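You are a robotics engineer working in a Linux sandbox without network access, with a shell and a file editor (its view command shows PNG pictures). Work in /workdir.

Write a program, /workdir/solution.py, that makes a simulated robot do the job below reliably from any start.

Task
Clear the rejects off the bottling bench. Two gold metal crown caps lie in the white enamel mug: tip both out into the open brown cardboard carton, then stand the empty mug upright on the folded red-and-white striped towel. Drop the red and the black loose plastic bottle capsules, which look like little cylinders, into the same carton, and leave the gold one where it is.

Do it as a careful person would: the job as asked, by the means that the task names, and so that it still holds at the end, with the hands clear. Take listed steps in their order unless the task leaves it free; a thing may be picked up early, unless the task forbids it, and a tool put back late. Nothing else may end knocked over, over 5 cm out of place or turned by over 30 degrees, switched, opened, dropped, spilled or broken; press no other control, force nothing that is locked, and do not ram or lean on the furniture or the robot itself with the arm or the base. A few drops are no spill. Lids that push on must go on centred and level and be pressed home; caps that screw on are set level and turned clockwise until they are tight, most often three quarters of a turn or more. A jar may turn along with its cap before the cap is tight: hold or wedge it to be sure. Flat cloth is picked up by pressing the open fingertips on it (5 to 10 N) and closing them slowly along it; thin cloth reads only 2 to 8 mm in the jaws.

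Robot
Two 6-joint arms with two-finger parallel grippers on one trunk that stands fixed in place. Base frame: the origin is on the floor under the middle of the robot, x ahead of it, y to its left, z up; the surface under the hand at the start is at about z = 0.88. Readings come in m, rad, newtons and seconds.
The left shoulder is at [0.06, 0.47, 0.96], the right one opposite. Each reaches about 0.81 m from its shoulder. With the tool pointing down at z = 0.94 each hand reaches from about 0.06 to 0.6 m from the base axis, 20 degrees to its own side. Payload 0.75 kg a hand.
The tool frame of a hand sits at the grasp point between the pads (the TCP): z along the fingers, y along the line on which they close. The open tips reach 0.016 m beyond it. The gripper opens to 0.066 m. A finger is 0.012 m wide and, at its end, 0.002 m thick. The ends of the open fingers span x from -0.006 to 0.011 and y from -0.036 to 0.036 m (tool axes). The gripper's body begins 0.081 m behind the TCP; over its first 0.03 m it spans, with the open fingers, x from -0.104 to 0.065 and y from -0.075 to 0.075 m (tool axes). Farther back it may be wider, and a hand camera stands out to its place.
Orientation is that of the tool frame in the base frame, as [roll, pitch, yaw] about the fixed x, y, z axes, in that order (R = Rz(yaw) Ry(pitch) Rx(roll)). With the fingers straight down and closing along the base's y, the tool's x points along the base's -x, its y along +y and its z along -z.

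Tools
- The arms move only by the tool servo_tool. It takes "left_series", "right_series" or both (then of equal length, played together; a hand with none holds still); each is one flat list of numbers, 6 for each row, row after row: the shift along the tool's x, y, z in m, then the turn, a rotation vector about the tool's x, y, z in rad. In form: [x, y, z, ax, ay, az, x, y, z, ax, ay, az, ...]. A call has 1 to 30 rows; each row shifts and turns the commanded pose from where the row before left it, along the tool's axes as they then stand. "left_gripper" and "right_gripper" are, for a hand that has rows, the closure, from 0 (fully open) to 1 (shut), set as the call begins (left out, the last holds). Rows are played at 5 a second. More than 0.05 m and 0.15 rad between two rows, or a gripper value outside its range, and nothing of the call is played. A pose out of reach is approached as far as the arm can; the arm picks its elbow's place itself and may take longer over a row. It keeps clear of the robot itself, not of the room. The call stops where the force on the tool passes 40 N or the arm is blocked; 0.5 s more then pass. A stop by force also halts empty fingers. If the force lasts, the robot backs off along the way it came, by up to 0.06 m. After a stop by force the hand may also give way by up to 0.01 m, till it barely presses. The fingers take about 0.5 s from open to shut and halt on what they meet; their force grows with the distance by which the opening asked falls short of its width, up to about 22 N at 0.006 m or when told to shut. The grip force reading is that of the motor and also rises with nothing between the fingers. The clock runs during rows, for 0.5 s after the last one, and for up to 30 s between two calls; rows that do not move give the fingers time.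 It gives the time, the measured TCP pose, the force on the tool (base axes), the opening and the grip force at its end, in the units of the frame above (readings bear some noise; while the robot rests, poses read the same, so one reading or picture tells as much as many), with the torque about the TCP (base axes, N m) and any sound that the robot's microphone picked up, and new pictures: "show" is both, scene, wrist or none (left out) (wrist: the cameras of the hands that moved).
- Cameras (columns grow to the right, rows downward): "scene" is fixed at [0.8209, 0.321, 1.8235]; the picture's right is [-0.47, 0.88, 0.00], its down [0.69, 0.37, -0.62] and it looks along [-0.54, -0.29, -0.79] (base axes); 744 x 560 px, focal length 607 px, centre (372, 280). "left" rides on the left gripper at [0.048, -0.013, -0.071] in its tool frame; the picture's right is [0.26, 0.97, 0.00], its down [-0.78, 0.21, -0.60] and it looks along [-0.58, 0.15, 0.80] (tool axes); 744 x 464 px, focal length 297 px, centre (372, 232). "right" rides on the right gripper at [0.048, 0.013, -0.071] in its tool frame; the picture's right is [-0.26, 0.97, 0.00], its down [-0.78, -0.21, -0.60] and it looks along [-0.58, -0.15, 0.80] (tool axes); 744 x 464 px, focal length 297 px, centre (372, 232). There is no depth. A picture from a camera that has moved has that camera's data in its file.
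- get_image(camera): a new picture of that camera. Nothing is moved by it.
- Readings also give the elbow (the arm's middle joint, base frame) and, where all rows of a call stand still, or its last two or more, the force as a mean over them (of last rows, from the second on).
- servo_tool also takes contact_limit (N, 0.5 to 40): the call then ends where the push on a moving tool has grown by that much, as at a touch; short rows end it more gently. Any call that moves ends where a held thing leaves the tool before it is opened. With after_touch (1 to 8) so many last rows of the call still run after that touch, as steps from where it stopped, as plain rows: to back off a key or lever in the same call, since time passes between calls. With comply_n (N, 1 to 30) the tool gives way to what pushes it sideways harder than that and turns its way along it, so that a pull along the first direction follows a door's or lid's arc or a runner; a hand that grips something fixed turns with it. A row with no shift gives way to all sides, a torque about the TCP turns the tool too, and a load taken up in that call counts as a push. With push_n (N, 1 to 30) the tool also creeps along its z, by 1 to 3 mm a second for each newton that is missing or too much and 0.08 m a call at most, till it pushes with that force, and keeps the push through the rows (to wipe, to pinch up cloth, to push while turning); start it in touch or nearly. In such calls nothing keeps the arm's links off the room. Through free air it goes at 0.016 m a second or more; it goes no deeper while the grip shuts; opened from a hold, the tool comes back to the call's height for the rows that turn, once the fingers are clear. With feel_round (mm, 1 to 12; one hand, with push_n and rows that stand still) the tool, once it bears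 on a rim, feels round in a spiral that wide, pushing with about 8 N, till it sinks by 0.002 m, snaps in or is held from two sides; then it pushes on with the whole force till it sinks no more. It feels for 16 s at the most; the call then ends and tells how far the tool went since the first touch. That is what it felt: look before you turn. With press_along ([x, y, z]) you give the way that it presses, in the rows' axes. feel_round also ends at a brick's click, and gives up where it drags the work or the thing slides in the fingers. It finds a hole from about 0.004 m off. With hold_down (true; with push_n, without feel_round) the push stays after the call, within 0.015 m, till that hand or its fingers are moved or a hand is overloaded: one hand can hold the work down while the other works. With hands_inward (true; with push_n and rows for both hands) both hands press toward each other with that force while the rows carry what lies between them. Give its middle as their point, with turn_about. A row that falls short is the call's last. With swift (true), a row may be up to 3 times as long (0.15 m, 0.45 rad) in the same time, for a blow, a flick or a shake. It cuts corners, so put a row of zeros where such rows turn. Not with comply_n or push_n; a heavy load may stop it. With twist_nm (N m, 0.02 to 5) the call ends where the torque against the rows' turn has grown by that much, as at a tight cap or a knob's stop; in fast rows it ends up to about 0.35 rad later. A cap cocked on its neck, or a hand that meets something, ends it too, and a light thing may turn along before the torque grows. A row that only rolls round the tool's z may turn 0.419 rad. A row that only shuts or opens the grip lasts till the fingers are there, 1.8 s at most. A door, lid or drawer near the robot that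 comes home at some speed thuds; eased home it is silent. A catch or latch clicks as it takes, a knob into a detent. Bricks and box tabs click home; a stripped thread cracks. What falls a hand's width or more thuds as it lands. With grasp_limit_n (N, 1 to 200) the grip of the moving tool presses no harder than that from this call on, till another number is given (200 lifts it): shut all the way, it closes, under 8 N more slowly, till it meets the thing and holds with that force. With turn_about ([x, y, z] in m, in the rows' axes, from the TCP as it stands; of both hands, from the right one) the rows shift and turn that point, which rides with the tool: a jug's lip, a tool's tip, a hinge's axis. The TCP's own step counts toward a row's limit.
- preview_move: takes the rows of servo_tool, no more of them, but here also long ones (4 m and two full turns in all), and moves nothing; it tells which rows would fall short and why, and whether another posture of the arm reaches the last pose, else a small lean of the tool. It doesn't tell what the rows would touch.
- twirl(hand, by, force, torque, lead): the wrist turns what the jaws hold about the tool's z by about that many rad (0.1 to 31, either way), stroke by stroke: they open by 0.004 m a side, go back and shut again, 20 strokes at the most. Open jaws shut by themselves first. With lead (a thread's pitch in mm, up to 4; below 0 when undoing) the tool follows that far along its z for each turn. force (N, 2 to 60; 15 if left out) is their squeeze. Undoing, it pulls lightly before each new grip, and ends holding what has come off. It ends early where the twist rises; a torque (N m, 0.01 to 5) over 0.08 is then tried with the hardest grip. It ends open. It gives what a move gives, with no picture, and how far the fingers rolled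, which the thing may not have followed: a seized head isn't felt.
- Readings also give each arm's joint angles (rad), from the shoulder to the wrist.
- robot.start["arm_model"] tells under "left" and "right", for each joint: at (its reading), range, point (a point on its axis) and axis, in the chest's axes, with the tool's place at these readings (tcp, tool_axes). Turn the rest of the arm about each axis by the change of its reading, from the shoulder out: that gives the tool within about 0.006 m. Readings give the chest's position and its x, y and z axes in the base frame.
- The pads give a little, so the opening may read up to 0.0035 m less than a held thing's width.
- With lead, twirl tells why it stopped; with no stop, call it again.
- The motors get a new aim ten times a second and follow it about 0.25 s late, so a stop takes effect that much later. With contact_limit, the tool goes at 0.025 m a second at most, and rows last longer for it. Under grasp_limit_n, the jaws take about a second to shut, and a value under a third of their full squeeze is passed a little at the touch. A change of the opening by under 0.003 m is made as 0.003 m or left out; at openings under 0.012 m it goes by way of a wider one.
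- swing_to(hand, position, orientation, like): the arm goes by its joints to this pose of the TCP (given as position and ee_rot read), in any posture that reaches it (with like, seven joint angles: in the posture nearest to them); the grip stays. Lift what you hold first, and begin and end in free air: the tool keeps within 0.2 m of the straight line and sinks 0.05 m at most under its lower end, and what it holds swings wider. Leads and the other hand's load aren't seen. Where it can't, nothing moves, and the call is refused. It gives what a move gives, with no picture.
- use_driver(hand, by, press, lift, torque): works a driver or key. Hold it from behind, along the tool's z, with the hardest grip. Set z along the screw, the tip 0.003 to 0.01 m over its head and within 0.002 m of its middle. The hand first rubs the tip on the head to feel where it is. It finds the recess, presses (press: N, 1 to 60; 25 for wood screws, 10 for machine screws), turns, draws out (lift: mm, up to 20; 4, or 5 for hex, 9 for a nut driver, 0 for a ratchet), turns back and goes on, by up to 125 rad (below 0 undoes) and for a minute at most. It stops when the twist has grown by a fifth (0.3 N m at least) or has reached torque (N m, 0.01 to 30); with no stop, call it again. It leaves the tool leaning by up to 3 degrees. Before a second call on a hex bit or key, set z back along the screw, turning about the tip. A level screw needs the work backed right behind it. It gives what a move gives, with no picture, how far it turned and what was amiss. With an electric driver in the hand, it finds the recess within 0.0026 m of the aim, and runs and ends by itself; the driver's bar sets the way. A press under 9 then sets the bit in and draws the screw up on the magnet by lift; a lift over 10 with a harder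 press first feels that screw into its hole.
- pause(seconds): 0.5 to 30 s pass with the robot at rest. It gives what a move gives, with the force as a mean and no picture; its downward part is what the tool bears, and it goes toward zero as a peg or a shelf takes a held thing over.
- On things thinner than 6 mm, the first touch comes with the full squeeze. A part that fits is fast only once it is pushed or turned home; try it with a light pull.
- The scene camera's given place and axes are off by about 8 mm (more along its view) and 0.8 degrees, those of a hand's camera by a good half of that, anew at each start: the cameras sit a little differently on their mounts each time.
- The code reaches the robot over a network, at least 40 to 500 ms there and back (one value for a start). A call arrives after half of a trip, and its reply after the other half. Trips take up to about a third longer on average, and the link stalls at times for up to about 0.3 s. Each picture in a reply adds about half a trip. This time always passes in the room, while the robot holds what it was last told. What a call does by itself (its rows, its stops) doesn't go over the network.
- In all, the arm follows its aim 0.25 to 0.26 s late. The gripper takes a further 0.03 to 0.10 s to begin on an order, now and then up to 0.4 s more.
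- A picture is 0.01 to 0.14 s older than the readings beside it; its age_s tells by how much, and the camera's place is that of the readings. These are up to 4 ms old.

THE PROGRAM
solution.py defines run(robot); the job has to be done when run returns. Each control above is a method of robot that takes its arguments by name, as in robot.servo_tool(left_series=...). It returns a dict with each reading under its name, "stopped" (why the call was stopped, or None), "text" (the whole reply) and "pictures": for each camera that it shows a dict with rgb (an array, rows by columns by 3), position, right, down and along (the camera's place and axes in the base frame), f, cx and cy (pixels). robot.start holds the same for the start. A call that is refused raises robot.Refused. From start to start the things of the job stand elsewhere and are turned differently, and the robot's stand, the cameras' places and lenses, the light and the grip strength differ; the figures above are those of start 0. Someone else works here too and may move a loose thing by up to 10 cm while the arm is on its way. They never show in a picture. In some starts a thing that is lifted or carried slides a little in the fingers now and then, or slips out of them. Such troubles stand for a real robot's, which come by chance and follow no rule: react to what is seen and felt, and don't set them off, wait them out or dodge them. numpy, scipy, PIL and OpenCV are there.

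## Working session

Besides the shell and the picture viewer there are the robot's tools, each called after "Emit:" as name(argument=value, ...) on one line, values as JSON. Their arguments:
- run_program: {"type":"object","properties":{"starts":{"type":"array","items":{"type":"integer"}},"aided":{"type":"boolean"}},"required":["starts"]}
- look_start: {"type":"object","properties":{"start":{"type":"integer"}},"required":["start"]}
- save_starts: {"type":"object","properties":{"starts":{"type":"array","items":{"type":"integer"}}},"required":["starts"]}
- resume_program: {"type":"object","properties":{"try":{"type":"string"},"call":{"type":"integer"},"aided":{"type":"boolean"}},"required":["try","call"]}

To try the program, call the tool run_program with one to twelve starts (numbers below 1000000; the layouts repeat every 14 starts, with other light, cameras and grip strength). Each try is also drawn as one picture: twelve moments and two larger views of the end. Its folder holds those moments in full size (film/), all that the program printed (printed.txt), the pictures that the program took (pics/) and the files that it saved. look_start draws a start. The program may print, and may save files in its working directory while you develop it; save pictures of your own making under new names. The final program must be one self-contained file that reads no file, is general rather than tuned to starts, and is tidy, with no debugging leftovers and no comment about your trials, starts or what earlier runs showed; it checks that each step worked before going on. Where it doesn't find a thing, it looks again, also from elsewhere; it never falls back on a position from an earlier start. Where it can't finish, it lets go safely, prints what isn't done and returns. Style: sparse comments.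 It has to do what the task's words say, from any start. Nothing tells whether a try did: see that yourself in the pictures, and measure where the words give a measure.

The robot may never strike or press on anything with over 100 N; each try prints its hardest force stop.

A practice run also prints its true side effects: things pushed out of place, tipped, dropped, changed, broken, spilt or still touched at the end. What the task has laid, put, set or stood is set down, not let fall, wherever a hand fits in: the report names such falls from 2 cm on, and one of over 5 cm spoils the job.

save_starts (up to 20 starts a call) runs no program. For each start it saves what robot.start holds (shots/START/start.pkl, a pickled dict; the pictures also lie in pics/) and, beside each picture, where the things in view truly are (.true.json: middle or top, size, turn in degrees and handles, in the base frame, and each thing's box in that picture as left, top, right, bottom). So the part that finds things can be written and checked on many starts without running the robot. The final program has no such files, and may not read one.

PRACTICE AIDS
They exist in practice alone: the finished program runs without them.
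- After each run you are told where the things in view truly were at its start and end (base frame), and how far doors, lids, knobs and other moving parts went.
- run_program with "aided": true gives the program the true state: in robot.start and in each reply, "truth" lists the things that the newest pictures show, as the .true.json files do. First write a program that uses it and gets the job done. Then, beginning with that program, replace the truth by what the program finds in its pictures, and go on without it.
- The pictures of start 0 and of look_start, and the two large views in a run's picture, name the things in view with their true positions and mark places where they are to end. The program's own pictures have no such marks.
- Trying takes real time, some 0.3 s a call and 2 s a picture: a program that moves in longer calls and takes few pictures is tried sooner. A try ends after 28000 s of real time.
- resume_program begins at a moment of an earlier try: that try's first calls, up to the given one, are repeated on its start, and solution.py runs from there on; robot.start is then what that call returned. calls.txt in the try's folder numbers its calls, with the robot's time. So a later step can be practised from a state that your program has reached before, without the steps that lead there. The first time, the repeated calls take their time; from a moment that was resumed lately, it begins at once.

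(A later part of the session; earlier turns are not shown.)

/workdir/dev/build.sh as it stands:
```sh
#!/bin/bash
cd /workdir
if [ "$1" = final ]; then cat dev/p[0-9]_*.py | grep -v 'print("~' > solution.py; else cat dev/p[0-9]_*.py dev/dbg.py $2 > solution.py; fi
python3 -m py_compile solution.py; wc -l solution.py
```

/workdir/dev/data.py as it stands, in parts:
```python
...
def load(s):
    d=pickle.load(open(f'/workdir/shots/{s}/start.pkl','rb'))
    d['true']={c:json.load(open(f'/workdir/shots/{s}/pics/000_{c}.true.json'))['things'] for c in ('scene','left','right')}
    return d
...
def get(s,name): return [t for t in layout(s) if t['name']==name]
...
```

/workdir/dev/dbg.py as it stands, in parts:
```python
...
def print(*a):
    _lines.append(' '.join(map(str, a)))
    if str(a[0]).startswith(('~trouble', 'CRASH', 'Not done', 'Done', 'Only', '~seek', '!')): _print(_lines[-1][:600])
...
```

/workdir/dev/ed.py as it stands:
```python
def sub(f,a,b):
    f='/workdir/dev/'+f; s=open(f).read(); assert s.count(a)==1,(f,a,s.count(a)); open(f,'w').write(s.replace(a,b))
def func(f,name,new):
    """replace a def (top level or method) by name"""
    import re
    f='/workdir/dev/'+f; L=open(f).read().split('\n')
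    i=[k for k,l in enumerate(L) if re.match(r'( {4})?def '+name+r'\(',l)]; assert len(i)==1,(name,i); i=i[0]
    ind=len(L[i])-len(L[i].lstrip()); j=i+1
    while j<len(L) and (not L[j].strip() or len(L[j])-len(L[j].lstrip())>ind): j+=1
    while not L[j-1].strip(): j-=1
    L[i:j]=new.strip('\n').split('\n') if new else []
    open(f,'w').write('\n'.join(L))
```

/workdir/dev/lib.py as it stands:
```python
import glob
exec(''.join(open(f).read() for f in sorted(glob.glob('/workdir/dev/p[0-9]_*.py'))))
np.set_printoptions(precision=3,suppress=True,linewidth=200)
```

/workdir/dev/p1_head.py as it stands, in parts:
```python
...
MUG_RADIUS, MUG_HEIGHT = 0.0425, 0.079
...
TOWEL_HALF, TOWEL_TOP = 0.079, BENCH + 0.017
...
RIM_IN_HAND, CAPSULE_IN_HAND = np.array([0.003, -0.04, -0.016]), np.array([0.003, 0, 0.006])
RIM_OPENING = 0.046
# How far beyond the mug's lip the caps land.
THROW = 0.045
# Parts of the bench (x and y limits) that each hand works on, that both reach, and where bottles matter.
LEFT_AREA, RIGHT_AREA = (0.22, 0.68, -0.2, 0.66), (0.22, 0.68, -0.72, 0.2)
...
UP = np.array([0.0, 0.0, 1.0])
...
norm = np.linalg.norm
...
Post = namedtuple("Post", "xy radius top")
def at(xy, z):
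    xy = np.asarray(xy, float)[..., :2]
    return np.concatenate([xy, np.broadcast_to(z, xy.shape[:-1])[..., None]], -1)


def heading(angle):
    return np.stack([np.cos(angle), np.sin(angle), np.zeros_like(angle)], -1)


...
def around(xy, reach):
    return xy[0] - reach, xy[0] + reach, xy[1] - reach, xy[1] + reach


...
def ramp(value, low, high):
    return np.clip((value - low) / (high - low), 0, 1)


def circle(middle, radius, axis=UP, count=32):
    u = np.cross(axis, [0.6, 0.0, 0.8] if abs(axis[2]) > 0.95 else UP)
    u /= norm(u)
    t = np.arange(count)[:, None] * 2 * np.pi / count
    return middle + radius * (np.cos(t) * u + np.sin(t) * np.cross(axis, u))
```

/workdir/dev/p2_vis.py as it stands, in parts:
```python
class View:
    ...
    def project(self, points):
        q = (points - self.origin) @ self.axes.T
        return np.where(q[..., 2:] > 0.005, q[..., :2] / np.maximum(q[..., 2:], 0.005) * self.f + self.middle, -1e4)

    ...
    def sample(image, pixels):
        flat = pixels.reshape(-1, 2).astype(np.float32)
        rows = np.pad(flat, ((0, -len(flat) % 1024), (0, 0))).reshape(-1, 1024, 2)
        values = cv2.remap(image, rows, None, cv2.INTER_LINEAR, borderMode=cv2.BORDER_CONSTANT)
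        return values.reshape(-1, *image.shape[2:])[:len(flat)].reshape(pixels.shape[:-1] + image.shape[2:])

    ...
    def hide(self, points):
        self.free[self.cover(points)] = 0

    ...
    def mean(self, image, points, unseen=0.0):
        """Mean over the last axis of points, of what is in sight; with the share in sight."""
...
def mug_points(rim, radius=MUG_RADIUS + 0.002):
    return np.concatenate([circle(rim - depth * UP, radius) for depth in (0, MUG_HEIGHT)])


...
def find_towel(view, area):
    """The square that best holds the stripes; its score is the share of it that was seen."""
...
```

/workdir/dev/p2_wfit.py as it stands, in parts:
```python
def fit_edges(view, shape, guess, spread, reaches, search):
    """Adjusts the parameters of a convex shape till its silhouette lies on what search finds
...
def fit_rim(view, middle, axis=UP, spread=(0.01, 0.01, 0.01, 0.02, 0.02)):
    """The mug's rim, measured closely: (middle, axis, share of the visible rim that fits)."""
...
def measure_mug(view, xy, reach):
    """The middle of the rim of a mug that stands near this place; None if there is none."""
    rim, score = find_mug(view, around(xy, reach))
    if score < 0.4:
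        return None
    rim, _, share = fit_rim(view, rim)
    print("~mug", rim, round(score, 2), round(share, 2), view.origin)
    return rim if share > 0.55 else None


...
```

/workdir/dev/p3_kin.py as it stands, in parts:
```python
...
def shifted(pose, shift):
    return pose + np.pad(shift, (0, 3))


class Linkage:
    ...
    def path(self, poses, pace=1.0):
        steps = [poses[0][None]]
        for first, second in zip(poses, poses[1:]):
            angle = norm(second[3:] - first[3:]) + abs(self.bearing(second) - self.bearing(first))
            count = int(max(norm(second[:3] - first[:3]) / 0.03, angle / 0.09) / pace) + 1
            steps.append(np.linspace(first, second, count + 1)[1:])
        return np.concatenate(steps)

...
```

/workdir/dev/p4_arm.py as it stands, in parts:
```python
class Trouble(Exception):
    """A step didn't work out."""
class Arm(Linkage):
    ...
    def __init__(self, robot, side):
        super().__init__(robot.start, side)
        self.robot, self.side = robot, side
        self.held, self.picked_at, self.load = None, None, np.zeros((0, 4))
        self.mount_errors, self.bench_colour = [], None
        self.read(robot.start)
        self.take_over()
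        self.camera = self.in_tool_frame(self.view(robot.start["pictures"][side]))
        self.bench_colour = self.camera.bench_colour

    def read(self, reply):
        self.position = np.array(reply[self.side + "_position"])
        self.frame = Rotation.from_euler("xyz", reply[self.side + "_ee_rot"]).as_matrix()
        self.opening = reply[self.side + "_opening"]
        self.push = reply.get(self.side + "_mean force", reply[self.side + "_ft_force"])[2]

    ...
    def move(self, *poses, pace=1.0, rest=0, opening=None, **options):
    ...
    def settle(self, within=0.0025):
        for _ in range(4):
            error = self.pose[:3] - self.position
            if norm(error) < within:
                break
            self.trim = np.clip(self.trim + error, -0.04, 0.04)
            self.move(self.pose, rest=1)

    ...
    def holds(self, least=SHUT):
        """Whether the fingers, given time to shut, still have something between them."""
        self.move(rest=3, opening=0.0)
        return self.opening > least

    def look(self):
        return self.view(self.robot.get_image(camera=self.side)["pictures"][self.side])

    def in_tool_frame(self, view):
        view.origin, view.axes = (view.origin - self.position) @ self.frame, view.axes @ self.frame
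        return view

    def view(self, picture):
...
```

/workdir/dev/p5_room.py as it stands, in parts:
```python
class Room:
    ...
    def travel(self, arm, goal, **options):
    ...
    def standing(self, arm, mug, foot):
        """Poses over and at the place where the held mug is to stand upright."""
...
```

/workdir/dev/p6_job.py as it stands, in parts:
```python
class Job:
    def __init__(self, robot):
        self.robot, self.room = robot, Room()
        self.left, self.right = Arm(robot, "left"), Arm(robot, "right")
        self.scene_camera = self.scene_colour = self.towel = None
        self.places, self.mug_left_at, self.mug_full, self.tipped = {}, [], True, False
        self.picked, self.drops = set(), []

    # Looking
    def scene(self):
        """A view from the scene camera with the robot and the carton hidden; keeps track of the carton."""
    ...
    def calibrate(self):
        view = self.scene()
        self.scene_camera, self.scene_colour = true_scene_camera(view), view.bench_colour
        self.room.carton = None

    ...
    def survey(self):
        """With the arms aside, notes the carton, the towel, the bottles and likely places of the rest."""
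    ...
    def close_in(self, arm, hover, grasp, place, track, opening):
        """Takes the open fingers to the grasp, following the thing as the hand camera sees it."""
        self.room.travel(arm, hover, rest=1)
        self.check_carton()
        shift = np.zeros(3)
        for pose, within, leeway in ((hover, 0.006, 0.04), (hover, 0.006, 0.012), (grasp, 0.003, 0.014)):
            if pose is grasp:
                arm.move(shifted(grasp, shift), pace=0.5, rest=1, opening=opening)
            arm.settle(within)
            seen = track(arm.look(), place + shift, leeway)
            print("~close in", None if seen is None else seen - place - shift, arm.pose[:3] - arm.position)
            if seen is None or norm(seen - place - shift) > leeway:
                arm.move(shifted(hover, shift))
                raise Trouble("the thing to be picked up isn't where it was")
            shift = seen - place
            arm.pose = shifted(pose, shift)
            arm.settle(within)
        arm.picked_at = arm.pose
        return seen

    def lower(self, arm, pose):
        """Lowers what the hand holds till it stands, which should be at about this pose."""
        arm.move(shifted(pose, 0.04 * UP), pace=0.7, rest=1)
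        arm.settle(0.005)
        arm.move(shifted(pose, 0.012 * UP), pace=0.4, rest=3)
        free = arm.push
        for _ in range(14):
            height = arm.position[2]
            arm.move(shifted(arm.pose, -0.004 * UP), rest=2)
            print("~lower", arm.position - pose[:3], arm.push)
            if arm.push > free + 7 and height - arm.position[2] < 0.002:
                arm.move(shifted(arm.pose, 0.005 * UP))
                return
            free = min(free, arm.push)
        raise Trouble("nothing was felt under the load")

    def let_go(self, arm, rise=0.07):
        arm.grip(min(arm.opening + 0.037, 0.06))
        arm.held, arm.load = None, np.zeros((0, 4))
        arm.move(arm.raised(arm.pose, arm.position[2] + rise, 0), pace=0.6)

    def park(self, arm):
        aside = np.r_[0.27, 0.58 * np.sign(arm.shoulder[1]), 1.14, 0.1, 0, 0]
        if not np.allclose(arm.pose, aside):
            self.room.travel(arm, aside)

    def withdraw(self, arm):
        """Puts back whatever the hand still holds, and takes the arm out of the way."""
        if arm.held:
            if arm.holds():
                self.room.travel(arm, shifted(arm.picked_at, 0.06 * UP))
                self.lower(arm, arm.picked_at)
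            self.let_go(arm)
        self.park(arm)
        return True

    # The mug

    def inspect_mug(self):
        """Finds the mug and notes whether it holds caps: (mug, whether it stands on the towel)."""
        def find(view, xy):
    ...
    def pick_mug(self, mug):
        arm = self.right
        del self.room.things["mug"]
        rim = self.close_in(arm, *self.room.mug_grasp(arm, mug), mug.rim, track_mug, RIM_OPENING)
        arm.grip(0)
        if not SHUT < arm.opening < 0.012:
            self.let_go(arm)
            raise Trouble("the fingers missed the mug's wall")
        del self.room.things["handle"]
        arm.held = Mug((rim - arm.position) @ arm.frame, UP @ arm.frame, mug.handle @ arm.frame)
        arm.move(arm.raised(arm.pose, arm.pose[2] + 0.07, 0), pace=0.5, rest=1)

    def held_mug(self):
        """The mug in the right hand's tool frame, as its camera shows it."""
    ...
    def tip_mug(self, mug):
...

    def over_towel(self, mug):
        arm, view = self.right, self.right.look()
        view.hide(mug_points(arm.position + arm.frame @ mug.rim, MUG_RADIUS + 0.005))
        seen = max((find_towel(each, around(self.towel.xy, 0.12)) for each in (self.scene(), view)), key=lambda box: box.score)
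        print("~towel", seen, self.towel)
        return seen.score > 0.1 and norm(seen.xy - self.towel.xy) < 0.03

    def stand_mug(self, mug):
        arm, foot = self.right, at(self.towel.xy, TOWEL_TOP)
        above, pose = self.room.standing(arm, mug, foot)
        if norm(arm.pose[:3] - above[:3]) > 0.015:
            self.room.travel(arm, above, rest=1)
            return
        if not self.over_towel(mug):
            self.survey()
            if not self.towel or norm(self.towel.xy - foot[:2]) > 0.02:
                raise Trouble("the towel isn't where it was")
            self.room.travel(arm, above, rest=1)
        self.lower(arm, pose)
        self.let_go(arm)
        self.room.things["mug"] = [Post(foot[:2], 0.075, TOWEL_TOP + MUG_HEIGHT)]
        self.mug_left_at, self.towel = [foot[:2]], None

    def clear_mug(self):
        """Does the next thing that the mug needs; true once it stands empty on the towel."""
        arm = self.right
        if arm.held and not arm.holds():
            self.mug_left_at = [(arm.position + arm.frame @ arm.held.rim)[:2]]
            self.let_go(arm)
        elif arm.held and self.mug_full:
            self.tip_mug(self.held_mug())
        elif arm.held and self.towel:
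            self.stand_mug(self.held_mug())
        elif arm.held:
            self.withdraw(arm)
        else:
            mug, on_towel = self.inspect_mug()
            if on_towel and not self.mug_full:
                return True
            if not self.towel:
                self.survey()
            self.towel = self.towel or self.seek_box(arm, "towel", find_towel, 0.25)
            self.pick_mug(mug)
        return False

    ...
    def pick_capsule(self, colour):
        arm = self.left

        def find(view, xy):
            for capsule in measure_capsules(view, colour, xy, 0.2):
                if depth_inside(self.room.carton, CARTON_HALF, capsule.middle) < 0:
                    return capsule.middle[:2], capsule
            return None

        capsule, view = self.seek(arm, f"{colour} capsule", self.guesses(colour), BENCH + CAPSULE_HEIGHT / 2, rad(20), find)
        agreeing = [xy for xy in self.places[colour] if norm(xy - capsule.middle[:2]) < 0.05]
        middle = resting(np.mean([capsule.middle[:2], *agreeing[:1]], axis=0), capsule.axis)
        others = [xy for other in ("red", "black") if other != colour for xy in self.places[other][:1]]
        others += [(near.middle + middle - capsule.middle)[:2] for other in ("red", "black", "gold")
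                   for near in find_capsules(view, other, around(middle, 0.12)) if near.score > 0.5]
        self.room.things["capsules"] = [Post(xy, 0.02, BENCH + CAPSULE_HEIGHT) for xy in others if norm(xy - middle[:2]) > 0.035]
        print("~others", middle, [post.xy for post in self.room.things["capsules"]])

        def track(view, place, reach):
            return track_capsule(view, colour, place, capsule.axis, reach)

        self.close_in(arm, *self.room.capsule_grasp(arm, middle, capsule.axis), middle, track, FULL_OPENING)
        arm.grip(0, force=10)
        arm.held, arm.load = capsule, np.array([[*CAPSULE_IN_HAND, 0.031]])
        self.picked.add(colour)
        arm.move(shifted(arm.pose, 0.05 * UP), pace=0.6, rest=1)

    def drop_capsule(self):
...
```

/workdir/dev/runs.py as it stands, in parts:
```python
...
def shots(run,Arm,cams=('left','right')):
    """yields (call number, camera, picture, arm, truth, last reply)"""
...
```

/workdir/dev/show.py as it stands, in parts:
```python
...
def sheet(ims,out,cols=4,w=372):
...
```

```bash
cd /workdir; cat > /tmp/e.py <<'E'
import sys; sys.path.insert(0,'/workdir/dev')
from ed import *
func('p2_wfit.py','fit_pinched_rim','''
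def fit_pinched_rim(view, middle, axis):
    """The same in the tool frame, for a mug that may have slid and swivelled between the pads."""
    swivel, spread = np.arctan2(axis[0], -axis[2]), (0.003, 0.0005, 0.004, 0.02, 0.08)
    fits = [fit_rim(view, np.array([middle[0], RIM_IN_HAND[1], depth]), -heading(angle + np.pi / 2)[[0, 2, 1]], spread)
            for depth in (middle[2], -0.004, 0.008, 0.018) for angle in swivel + np.array([0, -0.3, 0.3])]
    return fits[np.argmax([fit[2] for fit in fits] - 0.05 * (np.arange(len(fits)) > 0))]
''')
E
python3 /tmp/e.py
cat > dev/t_h2.py <<'E'
import sys,time; sys.path.insert(0,'/workdir/dev')
from lib import *; from runs import *; from show import sheet
for run in sys.argv[1:]:
    rim,axis=RIM_IN_HAND,-UP; out=run[-3:]; k=0
    for n,c,p,arm,truth,last in shots(run,Arm,('right',)):
        v=arm.view(p)
        if 0.001<arm.opening<0.02:
            k+=1
            if k>3: break
            rim,axis,share=fit_pinched_rim(arm.in_tool_frame(v),rim,axis)
            out+=f' | {np.round(rim*1000).astype(int)} {np.round(np.degrees(axis[:2])).astype(int)} {share:.2f}'
    print(out)
E
python3 dev/t_h2.py runs/010* runs/012* runs/013* runs/018*
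```

```text
107 | [  3 -38 -12] [-1  2] 0.90 | [  3 -40 -13] [-1  0] 0.81 | [  2 -40 -12] [-1  0] 0.69
108 | [  0 -39 -14] [-2  0] 0.91 | [  0 -40 -14] [0 0] 0.94 | [ -1 -40 -14] [0 0] 0.87
109 | [  3 -40 -16] [-2  3] 0.88 | [  4 -40 -23] [-2  2] 0.73 | [  3 -40 -23] [0 1] 0.53
110 | [  4 -37 -18] [ 1 -2] 0.94 | [  3 -40 -16] [ 3 -1] 0.85 | [  2 -40 -14] [2 0] 0.81
111 | [  3 -40 -17] [0 0] 0.61 | [  0 -40 -19] [ 0 -1] 0.60 | [  2 -53   5] [-10  14] 0.68
112 | [  2 -39 -14] [-3  0] 0.93 | [  2 -40 -13] [-1  0] 0.92 | [  2 -36 -16] [-3  0] 0.79
113 | [  1 -40 -16] [0 0] 0.89 | [  1 -40 -15] [2 0] 0.91 | [  1 -40 -13] [-1  4] 0.77
115 | [  3 -37 -16] [-3  0] 0.92 | [  2 -40  -6] [-6 -2] 0.76 | [  1 -40  -4] [-8  0] 0.84
116 | [  1 -39 -19] [2 1] 0.93 | [  3 -40 -18] [4 0] 0.93 | [  2 -40 -19] [4 0] 0.85
118 | [  1 -40 -16] [-1  0] 0.95 | [  2 -41 -12] [-3 -1] 0.90 | [  2 -40 -10] [-4  2] 0.70
123 | [  3 -40 -18] [-2  2] 0.96 | [  4 -40 -18] [-1  2] 0.95 | [  4 -40 -17] [-1  2] 0.75
124 | [  1 -40 -14] [-1  1] 0.93 | [  2 -40 -16] [1 0] 0.88 | [  1 -40 -16] [1 0] 0.83
125 | [  1 -40 -13] [-2  1] 0.90 | [  1 -41 -14] [0 0] 0.92 | [  1 -40 -12] [-1  2] 0.88
126 | [  2 -32 -19] [-4 -2] 0.94 | [  2 -40 -14] [-1  0] 0.90 | [ -1 -40 -11] [-10   4] 0.89
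127 | [  1 -38 -18] [-1  0] 0.90 | [  3 -33 -15] [-11  -3] 0.81 | [  2 -40  -7] [-11   2] 0.87
128 | [  1 -38 -16] [-1 -1] 0.93 | [  3 -40 -10] [ 2 -1] 0.79 | [  2 -40  -9] [1 0] 0.83
123 | [  3 -40 -17] [-2  1] 0.94 | [  5 -40 -18] [-1  1] 0.93 | [  4 -40 -16] [-1  3] 0.73
129 | [  3 -40 -13] [-2  0] 0.93 | [  3 -41 -14] [-1  0] 0.87 | [  3 -40 -15] [-1  0] 0.78
130 | [  3 -40 -11] [3 0] 0.92 | [  2 -40 -13] [ 3 -1] 0.90 | [  3 -40 -11] [3 0] 0.67
131 | [  4 -40 -16] [1 2] 0.89 | [  3 -40 -20] [-1  1] 0.88 | [  3 -40 -20] [-1  1] 0.74
132 | [  1 -40 -11] [-1  0] 0.93 | [  0 -41 -11] [1 0] 0.98 | [  1 -40 -10] [1 0] 0.76
133 | [  3 -37 -19] [ 1 -1] 0.94 | [  3 -40 -17] [3 0] 0.94 | [  3 -40 -16] [2 0] 0.83
200 | [  1 -39 -18] [3 0] 0.93 | [  2 -40 -12] [ 5 -1] 0.89 | [  2 -40  -6] [3 0] 0.74
201 | [  4 -40 -14] [2 1] 0.89 | [  2 -40 -15] [-2  0] 0.89 | [  2 -40 -15] [-2 -1] 0.86
202 | [  1 -39 -14] [0 1] 0.89 | [  1 -41 -10] [-3  0] 0.88 | [  1 -40 -10] [-4  1] 0.92
203 | [  3 -37 -18] [ 1 -1] 0.92 | [  3 -40 -15] [3 0] 0.92 | [  3 -40 -15] [3 1] 0.80
204 | [  3 -40 -16] [1 1] 0.90 | [  2 -40 -15] [-3  0] 0.87 | [  2 -40 -13] [-6  2] 0.80
205 | [  6 -40  21] [  2 -15] 0.92 | [  5 -40  20] [  3 -16] 0.82 | [  5 -40  21] [  2 -17] 0.84
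206 | [  2 -40 -15] [-2  0] 0.91 | [  2 -40 -14] [0 0] 0.91 | [  2 -40 -14] [0 0] 0.81
207 | [  3 -40 -16] [0 1] 0.93 | [  4 -40 -17] [1 2] 0.95 | [  1 -40 -14] [-7  3] 0.77
208 | [  2 -40 -13] [1 0] 0.93 | [  3 -40 -13] [2 0] 0.78 | [  3 -40 -13] [2 1] 0.78
209 | [  2 -40 -15] [-1  0] 0.93 | [  3 -41 -16] [0 0] 0.91 | [  3 -40 -14] [-1  2] 0.87
210 | [  0 -33 -19] [-4 -1] 0.94 | [  0 -40 -11] [-3 -1] 0.92 | [  0 -40  -9] [-5  2] 0.91
211 | [  1 -40 -15] [0 0] 0.88 | [  2 -40 -15] [ 2 -1] 0.89 | [  2 -40 -14] [0 3] 0.79
```

```bash
cd /workdir; cat > dev/t_h3.py <<'E'
import sys,time; sys.path.insert(0,'/workdir/dev')
from lib import *; from runs import *; from show import sheet
ims=[]
for a in sys.argv[1:]:
    run,K=a.split(':'); K=int(K)
    rim,axis=RIM_IN_HAND,-UP; out=run[-3:]; k=0
    for n,c,p,arm,truth,last in shots(run,Arm,('right',)):
        v=arm.view(p)
        if 0.001<arm.opening<0.02:
            k+=1
            rim,axis,share=fit_pinched_rim(arm.in_tool_frame(v),rim,axis)
            if k==K:
                im=p['rgb'][...,::-1].copy(); cv2.polylines(im,[np.int32(v.project(circle(rim,MUG_RADIUS,axis,64)))],True,(0,255,0),1)
                im[v.free<0.5]//=2
                ims.append((f'{run[-3:]} {np.round(rim*1000)} {share:.2f}',im)); break
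sheet(ims,'/tmp/a.png',2,600)
E
python3 dev/t_h3.py runs/010_start111:3 runs/012_start126:1 runs/012_start127:2 runs/018_start210:1; grep -h "~held" runs/010_start111/log.txt runs/012_start126/log.txt runs/018_start210/log.txt
```

```text
~held [ 0.002 -0.035 -0.016] [-0.082 -0.003 -0.997] 0.95 0.004
~held [ 0.002 -0.04  -0.014] [-0.026  0.    -1.   ] 0.9 0.004
~held [ 0.001 -0.033 -0.018] [-0.167  0.004 -0.986] 0.89 0.0033
~held [ 0.    -0.035 -0.017] [-0.072 -0.001 -0.997] 0.94 0.0027
~held [-0.    -0.042 -0.009] [-0.054 -0.001 -0.999] 0.93 0.0022
~held [ 0.    -0.038 -0.011] [-0.077  0.005 -0.997] 0.92 0.0022
```

View /tmp/a.png

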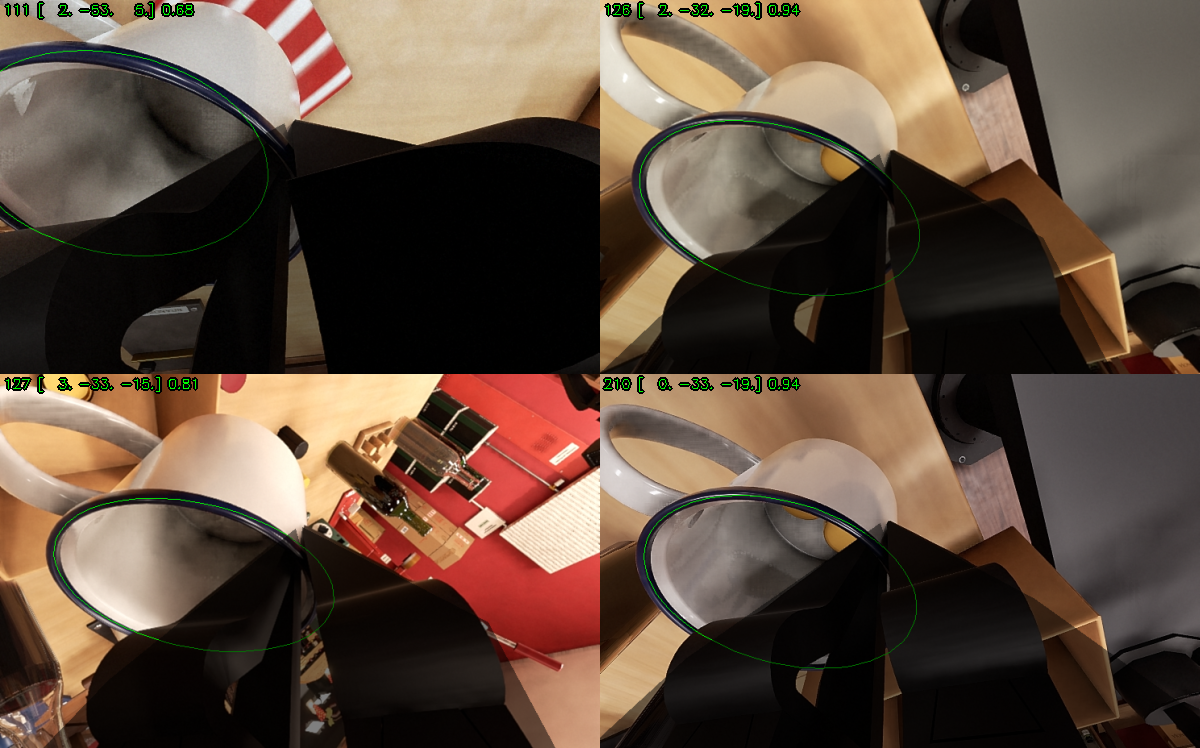

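```bash
cd /workdir; grep -n "fit_rim" dev/p*.py; cat > /tmp/e.py <<'E'
import sys; sys.path.insert(0,'/workdir/dev')
from ed import *
func('p2_wfit.py','fit_rim','''
def fit_ring(view, pose, guess, spread):
    """Fits the dark rim of the mug, placed by pose(values): (middle, rotation, share that fits)."""
    scale = view.f / view.depth(pose(guess)[0])
    shade = cv2.GaussianBlur(view.colour[..., 0], (0, 0), max(0.0008 * scale, 0.5))
    ring = circle(0, MUG_RADIUS, count=64)

    def shape(values):
        middle, rotation = pose(values)
        return middle + rotation.apply(ring)

    def search(probes, normals):
        inner, on, outer = (view.sample(shade, probes + normals * 0.003 * scale * k) for k in (-1, 0, 1))
        return np.minimum(inner - on, 2 * (outer - on) + 0.2) / 0.5

    reaches = np.array([0.01, 0.006, 0.004, 0.003]) * scale
    values, share = fit_edges(view, shape, guess, np.array(spread), reaches, search)
    return *pose(values), share


def fit_rim(view, middle):
    """The middle of the standing mug's rim, measured closely, and the share of the rim that fits."""
    middle, _, share = fit_ring(view, lambda values: (values[:3], Rotation.from_rotvec([*values[3:], 0])),
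                                np.pad(middle, (0, 2)), (0.01, 0.01, 0.01, 0.02, 0.02))
    return middle, share
''')
sub('p2_wfit.py','''    rim, _, share = fit_rim(view, rim)
    print("~mug", rim, round(score''','''    rim, share = fit_rim(view, rim)
    print("~mug", rim, round(score''')
sub('p2_wfit.py','''    rim, _, share = fit_rim(view, rim)''','''    rim, share = fit_rim(view, rim)''')
func('p2_wfit.py','fit_pinched_rim','''
def fit_pinched_rim(view, middle, axis):
    """The held mug's rim in the tool frame: (middle, axis, share that fits). Between the pads
    it can slide and swivel; once it hangs from the very fingertips, it can also sag."""
    def pose(values):
        x, z, swivel, sag = values
        rotation = Rotation.from_rotvec([sag * ramp(z, -0.002, 0.004), swivel, 0])
        return [x, 0, z] + rotation.apply([0, RIM_IN_HAND[1], 0]), rotation

    starts = product(((middle[2], 0), (-0.004, 0), (0.009, -0.25)), np.arctan2(-axis[0], -axis[2]) + [0, -0.3, 0.3])
    fits = [fit_ring(view, pose, np.array([middle[0], z, swivel, sag]), (0.003, 0.004, 0.08, 0.08))
            for (z, sag), swivel in starts]
    middle, rotation, share = fits[np.argmax([fit[2] for fit in fits] - 0.05 * (np.arange(len(fits)) > 0))]
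    return middle, rotation.apply(-UP), share
''')
E
python3 /tmp/e.py; python3 dev/t_h2.py runs/010* runs/012* runs/013* runs/018*
```

```text
dev/p2_wfit.py:63:def fit_rim(view, middle, axis=UP, spread=(0.01, 0.01, 0.01, 0.02, 0.02)):
dev/p2_wfit.py:87:    rim, _, share = fit_rim(view, rim)
dev/p2_wfit.py:95:    rim, _, share = fit_rim(view, rim)
dev/p2_wfit.py:103:    fits = [fit_rim(view, np.array([middle[0], RIM_IN_HAND[1], depth]), -heading(angle + np.pi / 2)[[0, 2, 1]], spread)
107 | [  4 -40 -13] [3 0] 0.83 | [  3 -40 -13] [0 0] 0.78 | [  2 -40 -13] [0 0] 0.69
108 | [  0 -40 -14] [-2  0] 0.92 | [  0 -40 -14] [-1  0] 0.94 | [ -1 -40 -13] [0 0] 0.87
109 | [  4 -40 -18] [3 0] 0.83 | [  4 -40 -25] [4 0] 0.71 | [  3 -40 -24] [1 0] 0.54
110 | [  3 -40 -15] [1 0] 0.93 | [  3 -40 -16] [2 0] 0.83 | [  2 -40 -14] [1 0] 0.82
111 | [  3 -40 -17] [0 0] 0.61 | [  0 -40 -19] [-1  0] 0.57 | [  1 -40 -12] [-6  0] 0.54
112 | [  2 -40 -14] [-2  0] 0.90 | [  3 -40 -13] [-1  0] 0.92 | [  2 -40 -13] [0 0] 0.67
113 | [  1 -40 -16] [0 0] 0.91 | [  2 -40 -15] [2 0] 0.91 | [  1 -40 -16] [4 0] 0.68
115 | [  3 -40 -14] [-1  0] 0.88 | [  4 -40  -6] [-12   0] 0.59 | [  1 -40  -4] [-8  0] 0.84
116 | [  1 -40 -19] [4 0] 0.92 | [  3 -40 -18] [4 0] 0.90 | [  2 -40 -19] [5 0] 0.86
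118 | [  1 -40 -16] [-1  0] 0.94 | [  2 -40 -12] [-5  0] 0.90 | [  2 -40 -11] [-3  0] 0.70
123 | [  3 -40 -19] [0 0] 0.97 | [  4 -40 -19] [1 0] 0.96 | [  4 -40 -19] [1 0] 0.73
124 | [  2 -40 -15] [0 0] 0.94 | [  2 -40 -15] [1 0] 0.87 | [  1 -40 -16] [1 0] 0.84
125 | [  1 -40 -13] [-1  0] 0.90 | [  1 -40 -14] [-1  0] 0.94 | [  1 -40 -14] [1 0] 0.92
126 | [  1 -40 -13] [-2  0] 0.83 | [  2 -40 -14] [-2  0] 0.90 | [  0 -40 -14] [-5  0] 0.68
127 | [  1 -40 -17] [0 0] 0.91 | [  2 -40  -8] [-11   0] 0.76 | [  2 -40  -8] [-8  0] 0.84
128 | [  1 -40 -14] [0 0] 0.88 | [  3 -40  -9] [0 0] 0.79 | [  2 -40  -9] [2 0] 0.83
123 | [  3 -40 -18] [0 0] 0.94 | [  5 -40 -19] [0 0] 0.93 | [  4 -40 -18] [1 0] 0.71
129 | [  3 -40 -13] [-2  0] 0.94 | [  3 -40 -14] [-2  0] 0.86 | [  3 -40 -14] [-2  0] 0.76
130 | [  3 -40 -11] [3 0] 0.92 | [  2 -40 -12] [2 0] 0.90 | [  3 -40 -11] [3 0] 0.67
131 | [  4 -40 -18] [4 0] 0.90 | [  3 -40 -22] [1 0] 0.89 | [  3 -40 -21] [1 0] 0.74
132 | [  1 -40 -11] [-1  0] 0.96 | [  0 -40 -11] [0 0] 0.98 | [  1 -40 -10] [1 0] 0.75
133 | [  3 -40 -16] [2 0] 0.89 | [  3 -40 -17] [2 0] 0.93 | [  3 -40 -16] [3 0] 0.84
200 | [  1 -40 -18] [4 0] 0.93 | [  2 -40 -12] [4 0] 0.89 | [  2 -40  -6] [3 0] 0.74
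201 | [  4 -40 -14] [3 0] 0.88 | [  2 -40 -15] [-3  0] 0.90 | [  2 -40 -15] [-3  0] 0.85
202 | [  1 -40 -14] [1 0] 0.92 | [  1 -40 -17] [8 0] 0.83 | [  1 -40 -10] [-3  0] 0.93
203 | [  3 -40 -15] [3 0] 0.87 | [  3 -40 -15] [3 0] 0.94 | [  3 -40 -15] [3 0] 0.81
204 | [  3 -40 -17] [2 0] 0.91 | [  2 -40 -15] [-4  0] 0.88 | [  2 -40 -15] [-3  0] 0.75
205 | [  6 -38  18] [  2 -17] 0.92 | [  5 -38  17] [  2 -18] 0.83 | [  5 -38  17] [  2 -18] 0.85
206 | [  2 -40 -14] [-2  0] 0.90 | [  2 -40 -14] [-1  0] 0.91 | [  2 -40 -14] [0 0] 0.81
207 | [  3 -40 -17] [1 0] 0.93 | [  5 -40 -19] [4 0] 0.96 | [  1 -40 -16] [-5  0] 0.76
208 | [  2 -40 -14] [1 0] 0.91 | [  3 -40 -13] [3 0] 0.73 | [  3 -40 -13] [3 0] 0.79
209 | [  2 -40 -15] [0 0] 0.92 | [  3 -40 -16] [0 0] 0.90 | [  3 -40 -16] [1 0] 0.89
210 | [ -1 -40 -14] [-1  0] 0.85 | [  0 -40 -10] [-5  0] 0.93 | [  0 -40 -10] [-2  0] 0.92
211 | [  1 -40 -15] [0 0] 0.88 | [  2 -40 -15] [0 0] 0.89 | [  2 -40 -16] [3 0] 0.79
```

```bash
cd /workdir; cat > /tmp/e.py <<'E'
import sys; sys.path.insert(0,'/workdir/dev')
from ed import *
f='p6_job.py'
sub(f,'''        arm.move(shifted(pose, 0.04 * UP), pace=0.7, rest=1)
        arm.settle(0.005)
        arm.move(shifted(pose, 0.012 * UP), pace=0.4, rest=3)
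        free = arm.push
        for _ in range(14):''','''        arm.move(shifted(pose, 0.05 * UP), pace=0.7, rest=1)
        arm.settle(0.005)
        arm.move(shifted(pose, 0.024 * UP), pace=0.4, rest=3)
        free = arm.push
        for _ in range(17):''')
func(f,'withdraw','''
    def withdraw(self, arm):
        """Puts back whatever the hand still holds, and takes the arm out of the way."""
        if arm.held and not arm.holds():
            self.let_go(arm)
        elif isinstance(arm.held, Mug):
            self.set_mug_down(self.carry_mug(self.mug_foot), self.mug_foot)
        elif arm.held:
            self.room.travel(arm, shifted(self.capsule_grasp, 0.06 * UP))
            self.lower(arm, self.capsule_grasp)
            self.let_go(arm)
        self.park(arm)
        return True
''')
sub(f,'''        arm.picked_at = arm.pose
''','')
sub('p4_arm.py','''self.held, self.picked_at, self.load = None, None, np.zeros((0, 4))''','''self.held, self.load = None, np.zeros((0, 4))''')
sub(f,'''        del self.room.things["handle"]
''','''        del self.room.things["handle"]
        self.mug_foot = rim - MUG_HEIGHT * UP
''')
sub(f,'''        self.picked.add(colour)
''','''        self.picked.add(colour)
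        self.capsule_grasp = arm.pose
''')
sub(f,'''        self.places, self.mug_left_at, self.mug_full, self.tipped = {}, [], True, False
        self.picked, self.drops = set(), []
''','''        self.places, self.mug_left_at, self.mug_foot = {}, [], None
        self.mug_full, self.tipped, self.regrips = True, False, 0
        self.picked, self.drops, self.capsule_grasp = set(), [], None
''')
func(f,'over_towel','''
    def carry_mug(self, foot):
        """Brings the mug upright over this place; returns the pose in which it would stand there."""
        arm = self.right
        for _ in range(3):
            above, pose = self.room.standing(arm, self.held_mug(), foot)
            if norm(arm.pose[:3] - above[:3]) < 0.015:
                break
            self.room.travel(arm, above, rest=1)
            if not arm.holds():
                raise Trouble("the mug slipped out of the fingers")
        return pose

    def set_mug_down(self, pose, foot):
        self.lower(self.right, pose)
        self.let_go(self.right)
        self.room.things["mug"] = [Post(foot[:2], 0.075, foot[2] + MUG_HEIGHT)]
        self.mug_left_at = [foot[:2]]

    def over_towel(self):
        arm, view = self.right, self.right.look()
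        view.hide(mug_points(arm.position + arm.frame @ arm.held.rim, MUG_RADIUS + 0.005))
        area = around(self.towel.xy, 0.12)
        seen = max(find_towel(self.scene(), area), find_towel(view, area), key=lambda box: box.score)
        print("~towel", seen, self.towel)
        return seen.score > 0.1 and norm(seen.xy - self.towel.xy) < 0.03
''')
func(f,'stand_mug','''
    def stand_mug(self):
        foot = at(self.towel.xy, TOWEL_TOP)
        pose = self.carry_mug(foot)
        if not self.over_towel():
            self.survey()
            if not self.towel or norm(self.towel.xy - foot[:2]) > 0.02:
                raise Trouble("the towel isn't where it was")
            pose = self.carry_mug(foot)
        self.set_mug_down(pose, foot)
        self.towel = None
''')
sub(f,'''            self.tip_mug(self.held_mug())
        elif arm.held and self.towel:
            self.stand_mug(self.held_mug())
''','''            mug = self.held_mug()
            if mug.rim[2] > RIM_IN_HAND[2] + MOST_SLIDE and self.regrips < 2:
                self.regrips += 1
                self.set_mug_down(self.carry_mug(self.mug_foot), self.mug_foot)
            else:
                self.tip_mug(mug)
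        elif arm.held and self.towel:
            self.stand_mug()
''')
sub('p1_head.py','''RIM_OPENING = 0.046
''','''RIM_OPENING = 0.046
# A full mug that has slid farther than this in the fingers is set down and gripped anew.
MOST_SLIDE = 0.012
''')
E
python3 /tmp/e.py; dev/build.sh dev; cat dev/f1.py; python3 - <<'E'
import glob,re,numpy as np
for f in sorted(glob.glob('/workdir/runs/01[2-8]*/log.txt'))[::2]:
    L=[[float(x) for x in re.findall(r'-?\d+\.?\d*',l)] for l in open(f) if l.startswith('~lower')]
    print(f[-15:-8],' '.join(f'{l[2]*1000:.0f}:{l[3]:.0f}' for l in L))
E
```

```text
1411 solution.py


# ---- fault injection: slips
import os
_pick_mug, _pick_capsule = Job.pick_mug, Job.pick_capsule
_count = {}
def once(key):
    _count[key] = _count.get(key, 0) + 1
    return _count[key] == 1
_move0 = Arm.move
def _slipping(self, *poses, **kw):
    if self.held and poses and poses[-1][2] > self.pose[2] + 0.03 and abs(self.pose[2] - self.picked_at[2]) < 0.002 and once(self.side):
        _move0(self, shifted(self.pose, (0.02 if self.side == 'right' else 0.03) * UP), rest=1)
        _move0(self, rest=3, opening=0.05)
        _move0(self, poses[-1], rest=1)
        _move0(self, rest=5, opening=0)
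        print('!slip', self.side, self.opening)
        return
    return _move0(self, *poses, **kw)
Arm.move = _slipping
tart123 7:6 3:5 1:12 1:21 7:6 4:5 1:6 -1:17 18:6 14:6 10:6 6:6 2:6 -2:7 -2:14 8:6 4:6 0:6 -2:12 -2:19
tart125 6:5 3:5 0:8 -0:14
tart127 8:6 4:6 -1:6 -2:13 -3:19
tart123 7:6 4:5 1:12 1:19
tart130 9:5 5:5 2:6 -2:6 -2:18
tart132 8:6 4:6 -0:6 -2:11 -3:18
tart134 10:5 6:6 3:5 1:13
tart136 8:5 3:5 -0:5 -2:13
tart138 15:4 13:5 9:5 5:5 2:5 0:9 -0:19
tart140 9:6 6:12 4:15 3:18
tart149 7:5 4:6 1:12 1:17 8:5 5:7 4:11 3:13 8:5 5:5 3:9 1:13 1:19 13:5 9:5 5:5 2:8 1:14
tart151 15:5 11:6 7:5 3:6 -1:6 -1:18
tart150 8:5 4:5 0:5 -2:12 -2:22
tart201 14:5 9:5 5:5 1:5 -2:6 -2:17
tart203 8:5 4:6 -0:6 -1:16
tart205 17:23 15:23 15:29
tart207 17:5 14:5 11:5 8:5 5:5 -0:6 -1:15
tart209 9:5 4:5 1:8 -0:14
tart211 11:6 7:6 3:6 1:11 0:22
```

```bash
cd /workdir; cat dev/data.py | head -40; python3 - <<'E'
import glob,re,numpy as np,sys
sys.path.insert(0,'dev'); import data
for f in sorted(glob.glob('/workdir/runs/01[3-8]*/log.txt')):
    s=int(f.split('start')[1].split('/')[0])
    K=np.array([c['centre'][:2] for c in data.get(s,'shrink capsule')])
    L=[l for l in open(f) if l.startswith('~survey')]
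    l=L[-1]; b=np.array([float(x) for x in re.findall(r'-?\d+\.\d*',l.split("'black'")[1])]).reshape(-1,2)
    d=[int(np.linalg.norm(K-x,axis=1).min()*1000) for x in b]
    if not d or d[0]>30 : print(s,s%14,d,b.tolist())
E
```

```text
import json,pickle,numpy as np,glob,os
def load(s):
    d=pickle.load(open(f'/workdir/shots/{s}/start.pkl','rb'))
    d['true']={c:json.load(open(f'/workdir/shots/{s}/pics/000_{c}.true.json'))['things'] for c in ('scene','left','right')}
    return d
_L={}
def layout(s):
    k=s%14
    if k not in _L:
        T={}
        for f in glob.glob('/workdir/shots/*'):
            n=int(os.path.basename(f))
            if n%14==k:
                for c in ('scene','left','right'):
                    for t in json.load(open(f'{f}/pics/000_{c}.true.json'))['things']:
                        T[(t['name'],tuple(t['centre']))]=t
        _L[k]=list(T.values())
    return _L[k]
def get(s,name): return [t for t in layout(s) if t['name']==name]
STARTS=sorted(int(os.path.basename(f)) for f in glob.glob('/workdir/shots/*'))
135 9 [293, 6, 393] [[0.24, 0.455], [0.541, 0.267], [0.554, 0.698]]
151 11 [] []
208 12 [241, 3, 329] [[0.231, 0.521], [0.502, 0.353], [0.24, 0.103]]
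```

```bash
cd /workdir; cat > dev/t_sv.py <<'E'
import sys,time,glob; sys.path.insert(0,'/workdir/dev')
import lib; from lib import *; from runs import *; import data
lib.print=lambda *a:None
for run in sorted(glob.glob('/workdir/runs/01[358]*')):
    s=int(run.split('start')[1])
    start,log=pickle.load(open(run+'/log.pkl','rb'))
    start['pictures']={c:pic(f'{run}/pics/000_{c}.png') for c in ('left','right','scene')}
    sc=sorted(glob.glob(f'{run}/pics/*_scene.png'))[1:3]
    class R(Fake):
        def get_image(s,camera): return {'pictures':{'scene':pic(sc.pop(0))}}
    job=Job(R(start)); job.calibrate(); job.park=lambda arm:None
    job.left.read(log[2][2]); job.right.read(log[2][2])
    seen=[]; fc=lib.find_capsules
    def spy(view,colour,area):
        r=fc(view,colour,area)
        for c in r:
            lit=view.mean(np.float32(view.light>-0.7),c.middle+circle(0,0.045,view.axes[2],16),1)[0]
            seen.append((colour,c,lit))
        return r
    lib.find_capsules=spy; job.survey(); lib.find_capsules=fc
    K=np.array([c['centre'][:2] for c in data.get(s,'shrink capsule')])
    print(s,' '.join(f"{col[0]}{'+' if norm(K-c.middle[:2],axis=1).min()<0.03 else '-'}{c.score:.2f}/{lit:.2f}" for col,c,lit in seen if c.score>0.3))
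E
python3 dev/t_sv.py
```

```text
Traceback (most recent call last):
  File "/workdir/dev/t_sv.py", line 12, in <module>
    job.left.read(log[2][2]); job.right.read(log[2][2])
    ~~~~~~~~~~~~~^^^^^^^^^^^
  File "<string>", line 745, in read
KeyError: 'left_position'
```

```bash
cd /workdir; sed -i "s/job.left.read(log\[2\]\[2\]); job.right.read(log\[2\]\[2\])/o=[o for n,k,o in log[:3] if 'left_position' in o]\n    if len(o)<2: continue\n    job.left.read(o[-1]); job.right.read(o[-1])/; s/01\[358\]/01[458]/" dev/t_sv.py; python3 dev/t_sv.py
```

```text
137 r+0.60/1.00 r-0.50/1.00 b+0.79/1.00 b-0.44/0.57 b-0.32/0.69
138 r+0.77/1.00 b+0.75/0.91 b-0.51/0.86 b-0.45/0.68
139 r+0.79/1.00 b+0.77/1.00
140 r+0.67/1.00 b+0.73/1.00 b-0.38/0.29 b-0.35/0.94
200 r+0.76/1.00 b+0.84/1.00 b-0.48/0.62 b-0.35/0.31
201 r+0.72/0.94 b+0.78/0.81 b-0.50/0.70 b-0.42/0.92
202 r+0.81/1.00 b+0.81/0.90 b-0.47/0.88 b-0.34/0.77
203 r+0.75/1.00 b+0.73/1.00
204 b+0.75/1.00 b-0.56/0.82
205 r+0.64/1.00 b+0.68/0.91 b-0.32/0.87
206 r+0.64/1.00 b+0.34/1.00
207 r+0.62/1.00 b+0.74/1.00 b-0.54/0.89
208 r+0.78/1.00 b-0.44/0.81 b+0.41/0.85 b-0.36/0.38
209 r+0.78/1.00 b+0.77/1.00 b-0.30/1.00
210 r+0.72/0.92 b+0.78/1.00 b-0.37/0.90
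211 r+0.79/1.00 r-0.45/1.00 b+0.83/1.00 b-0.49/0.63 b-0.45/0.71
```

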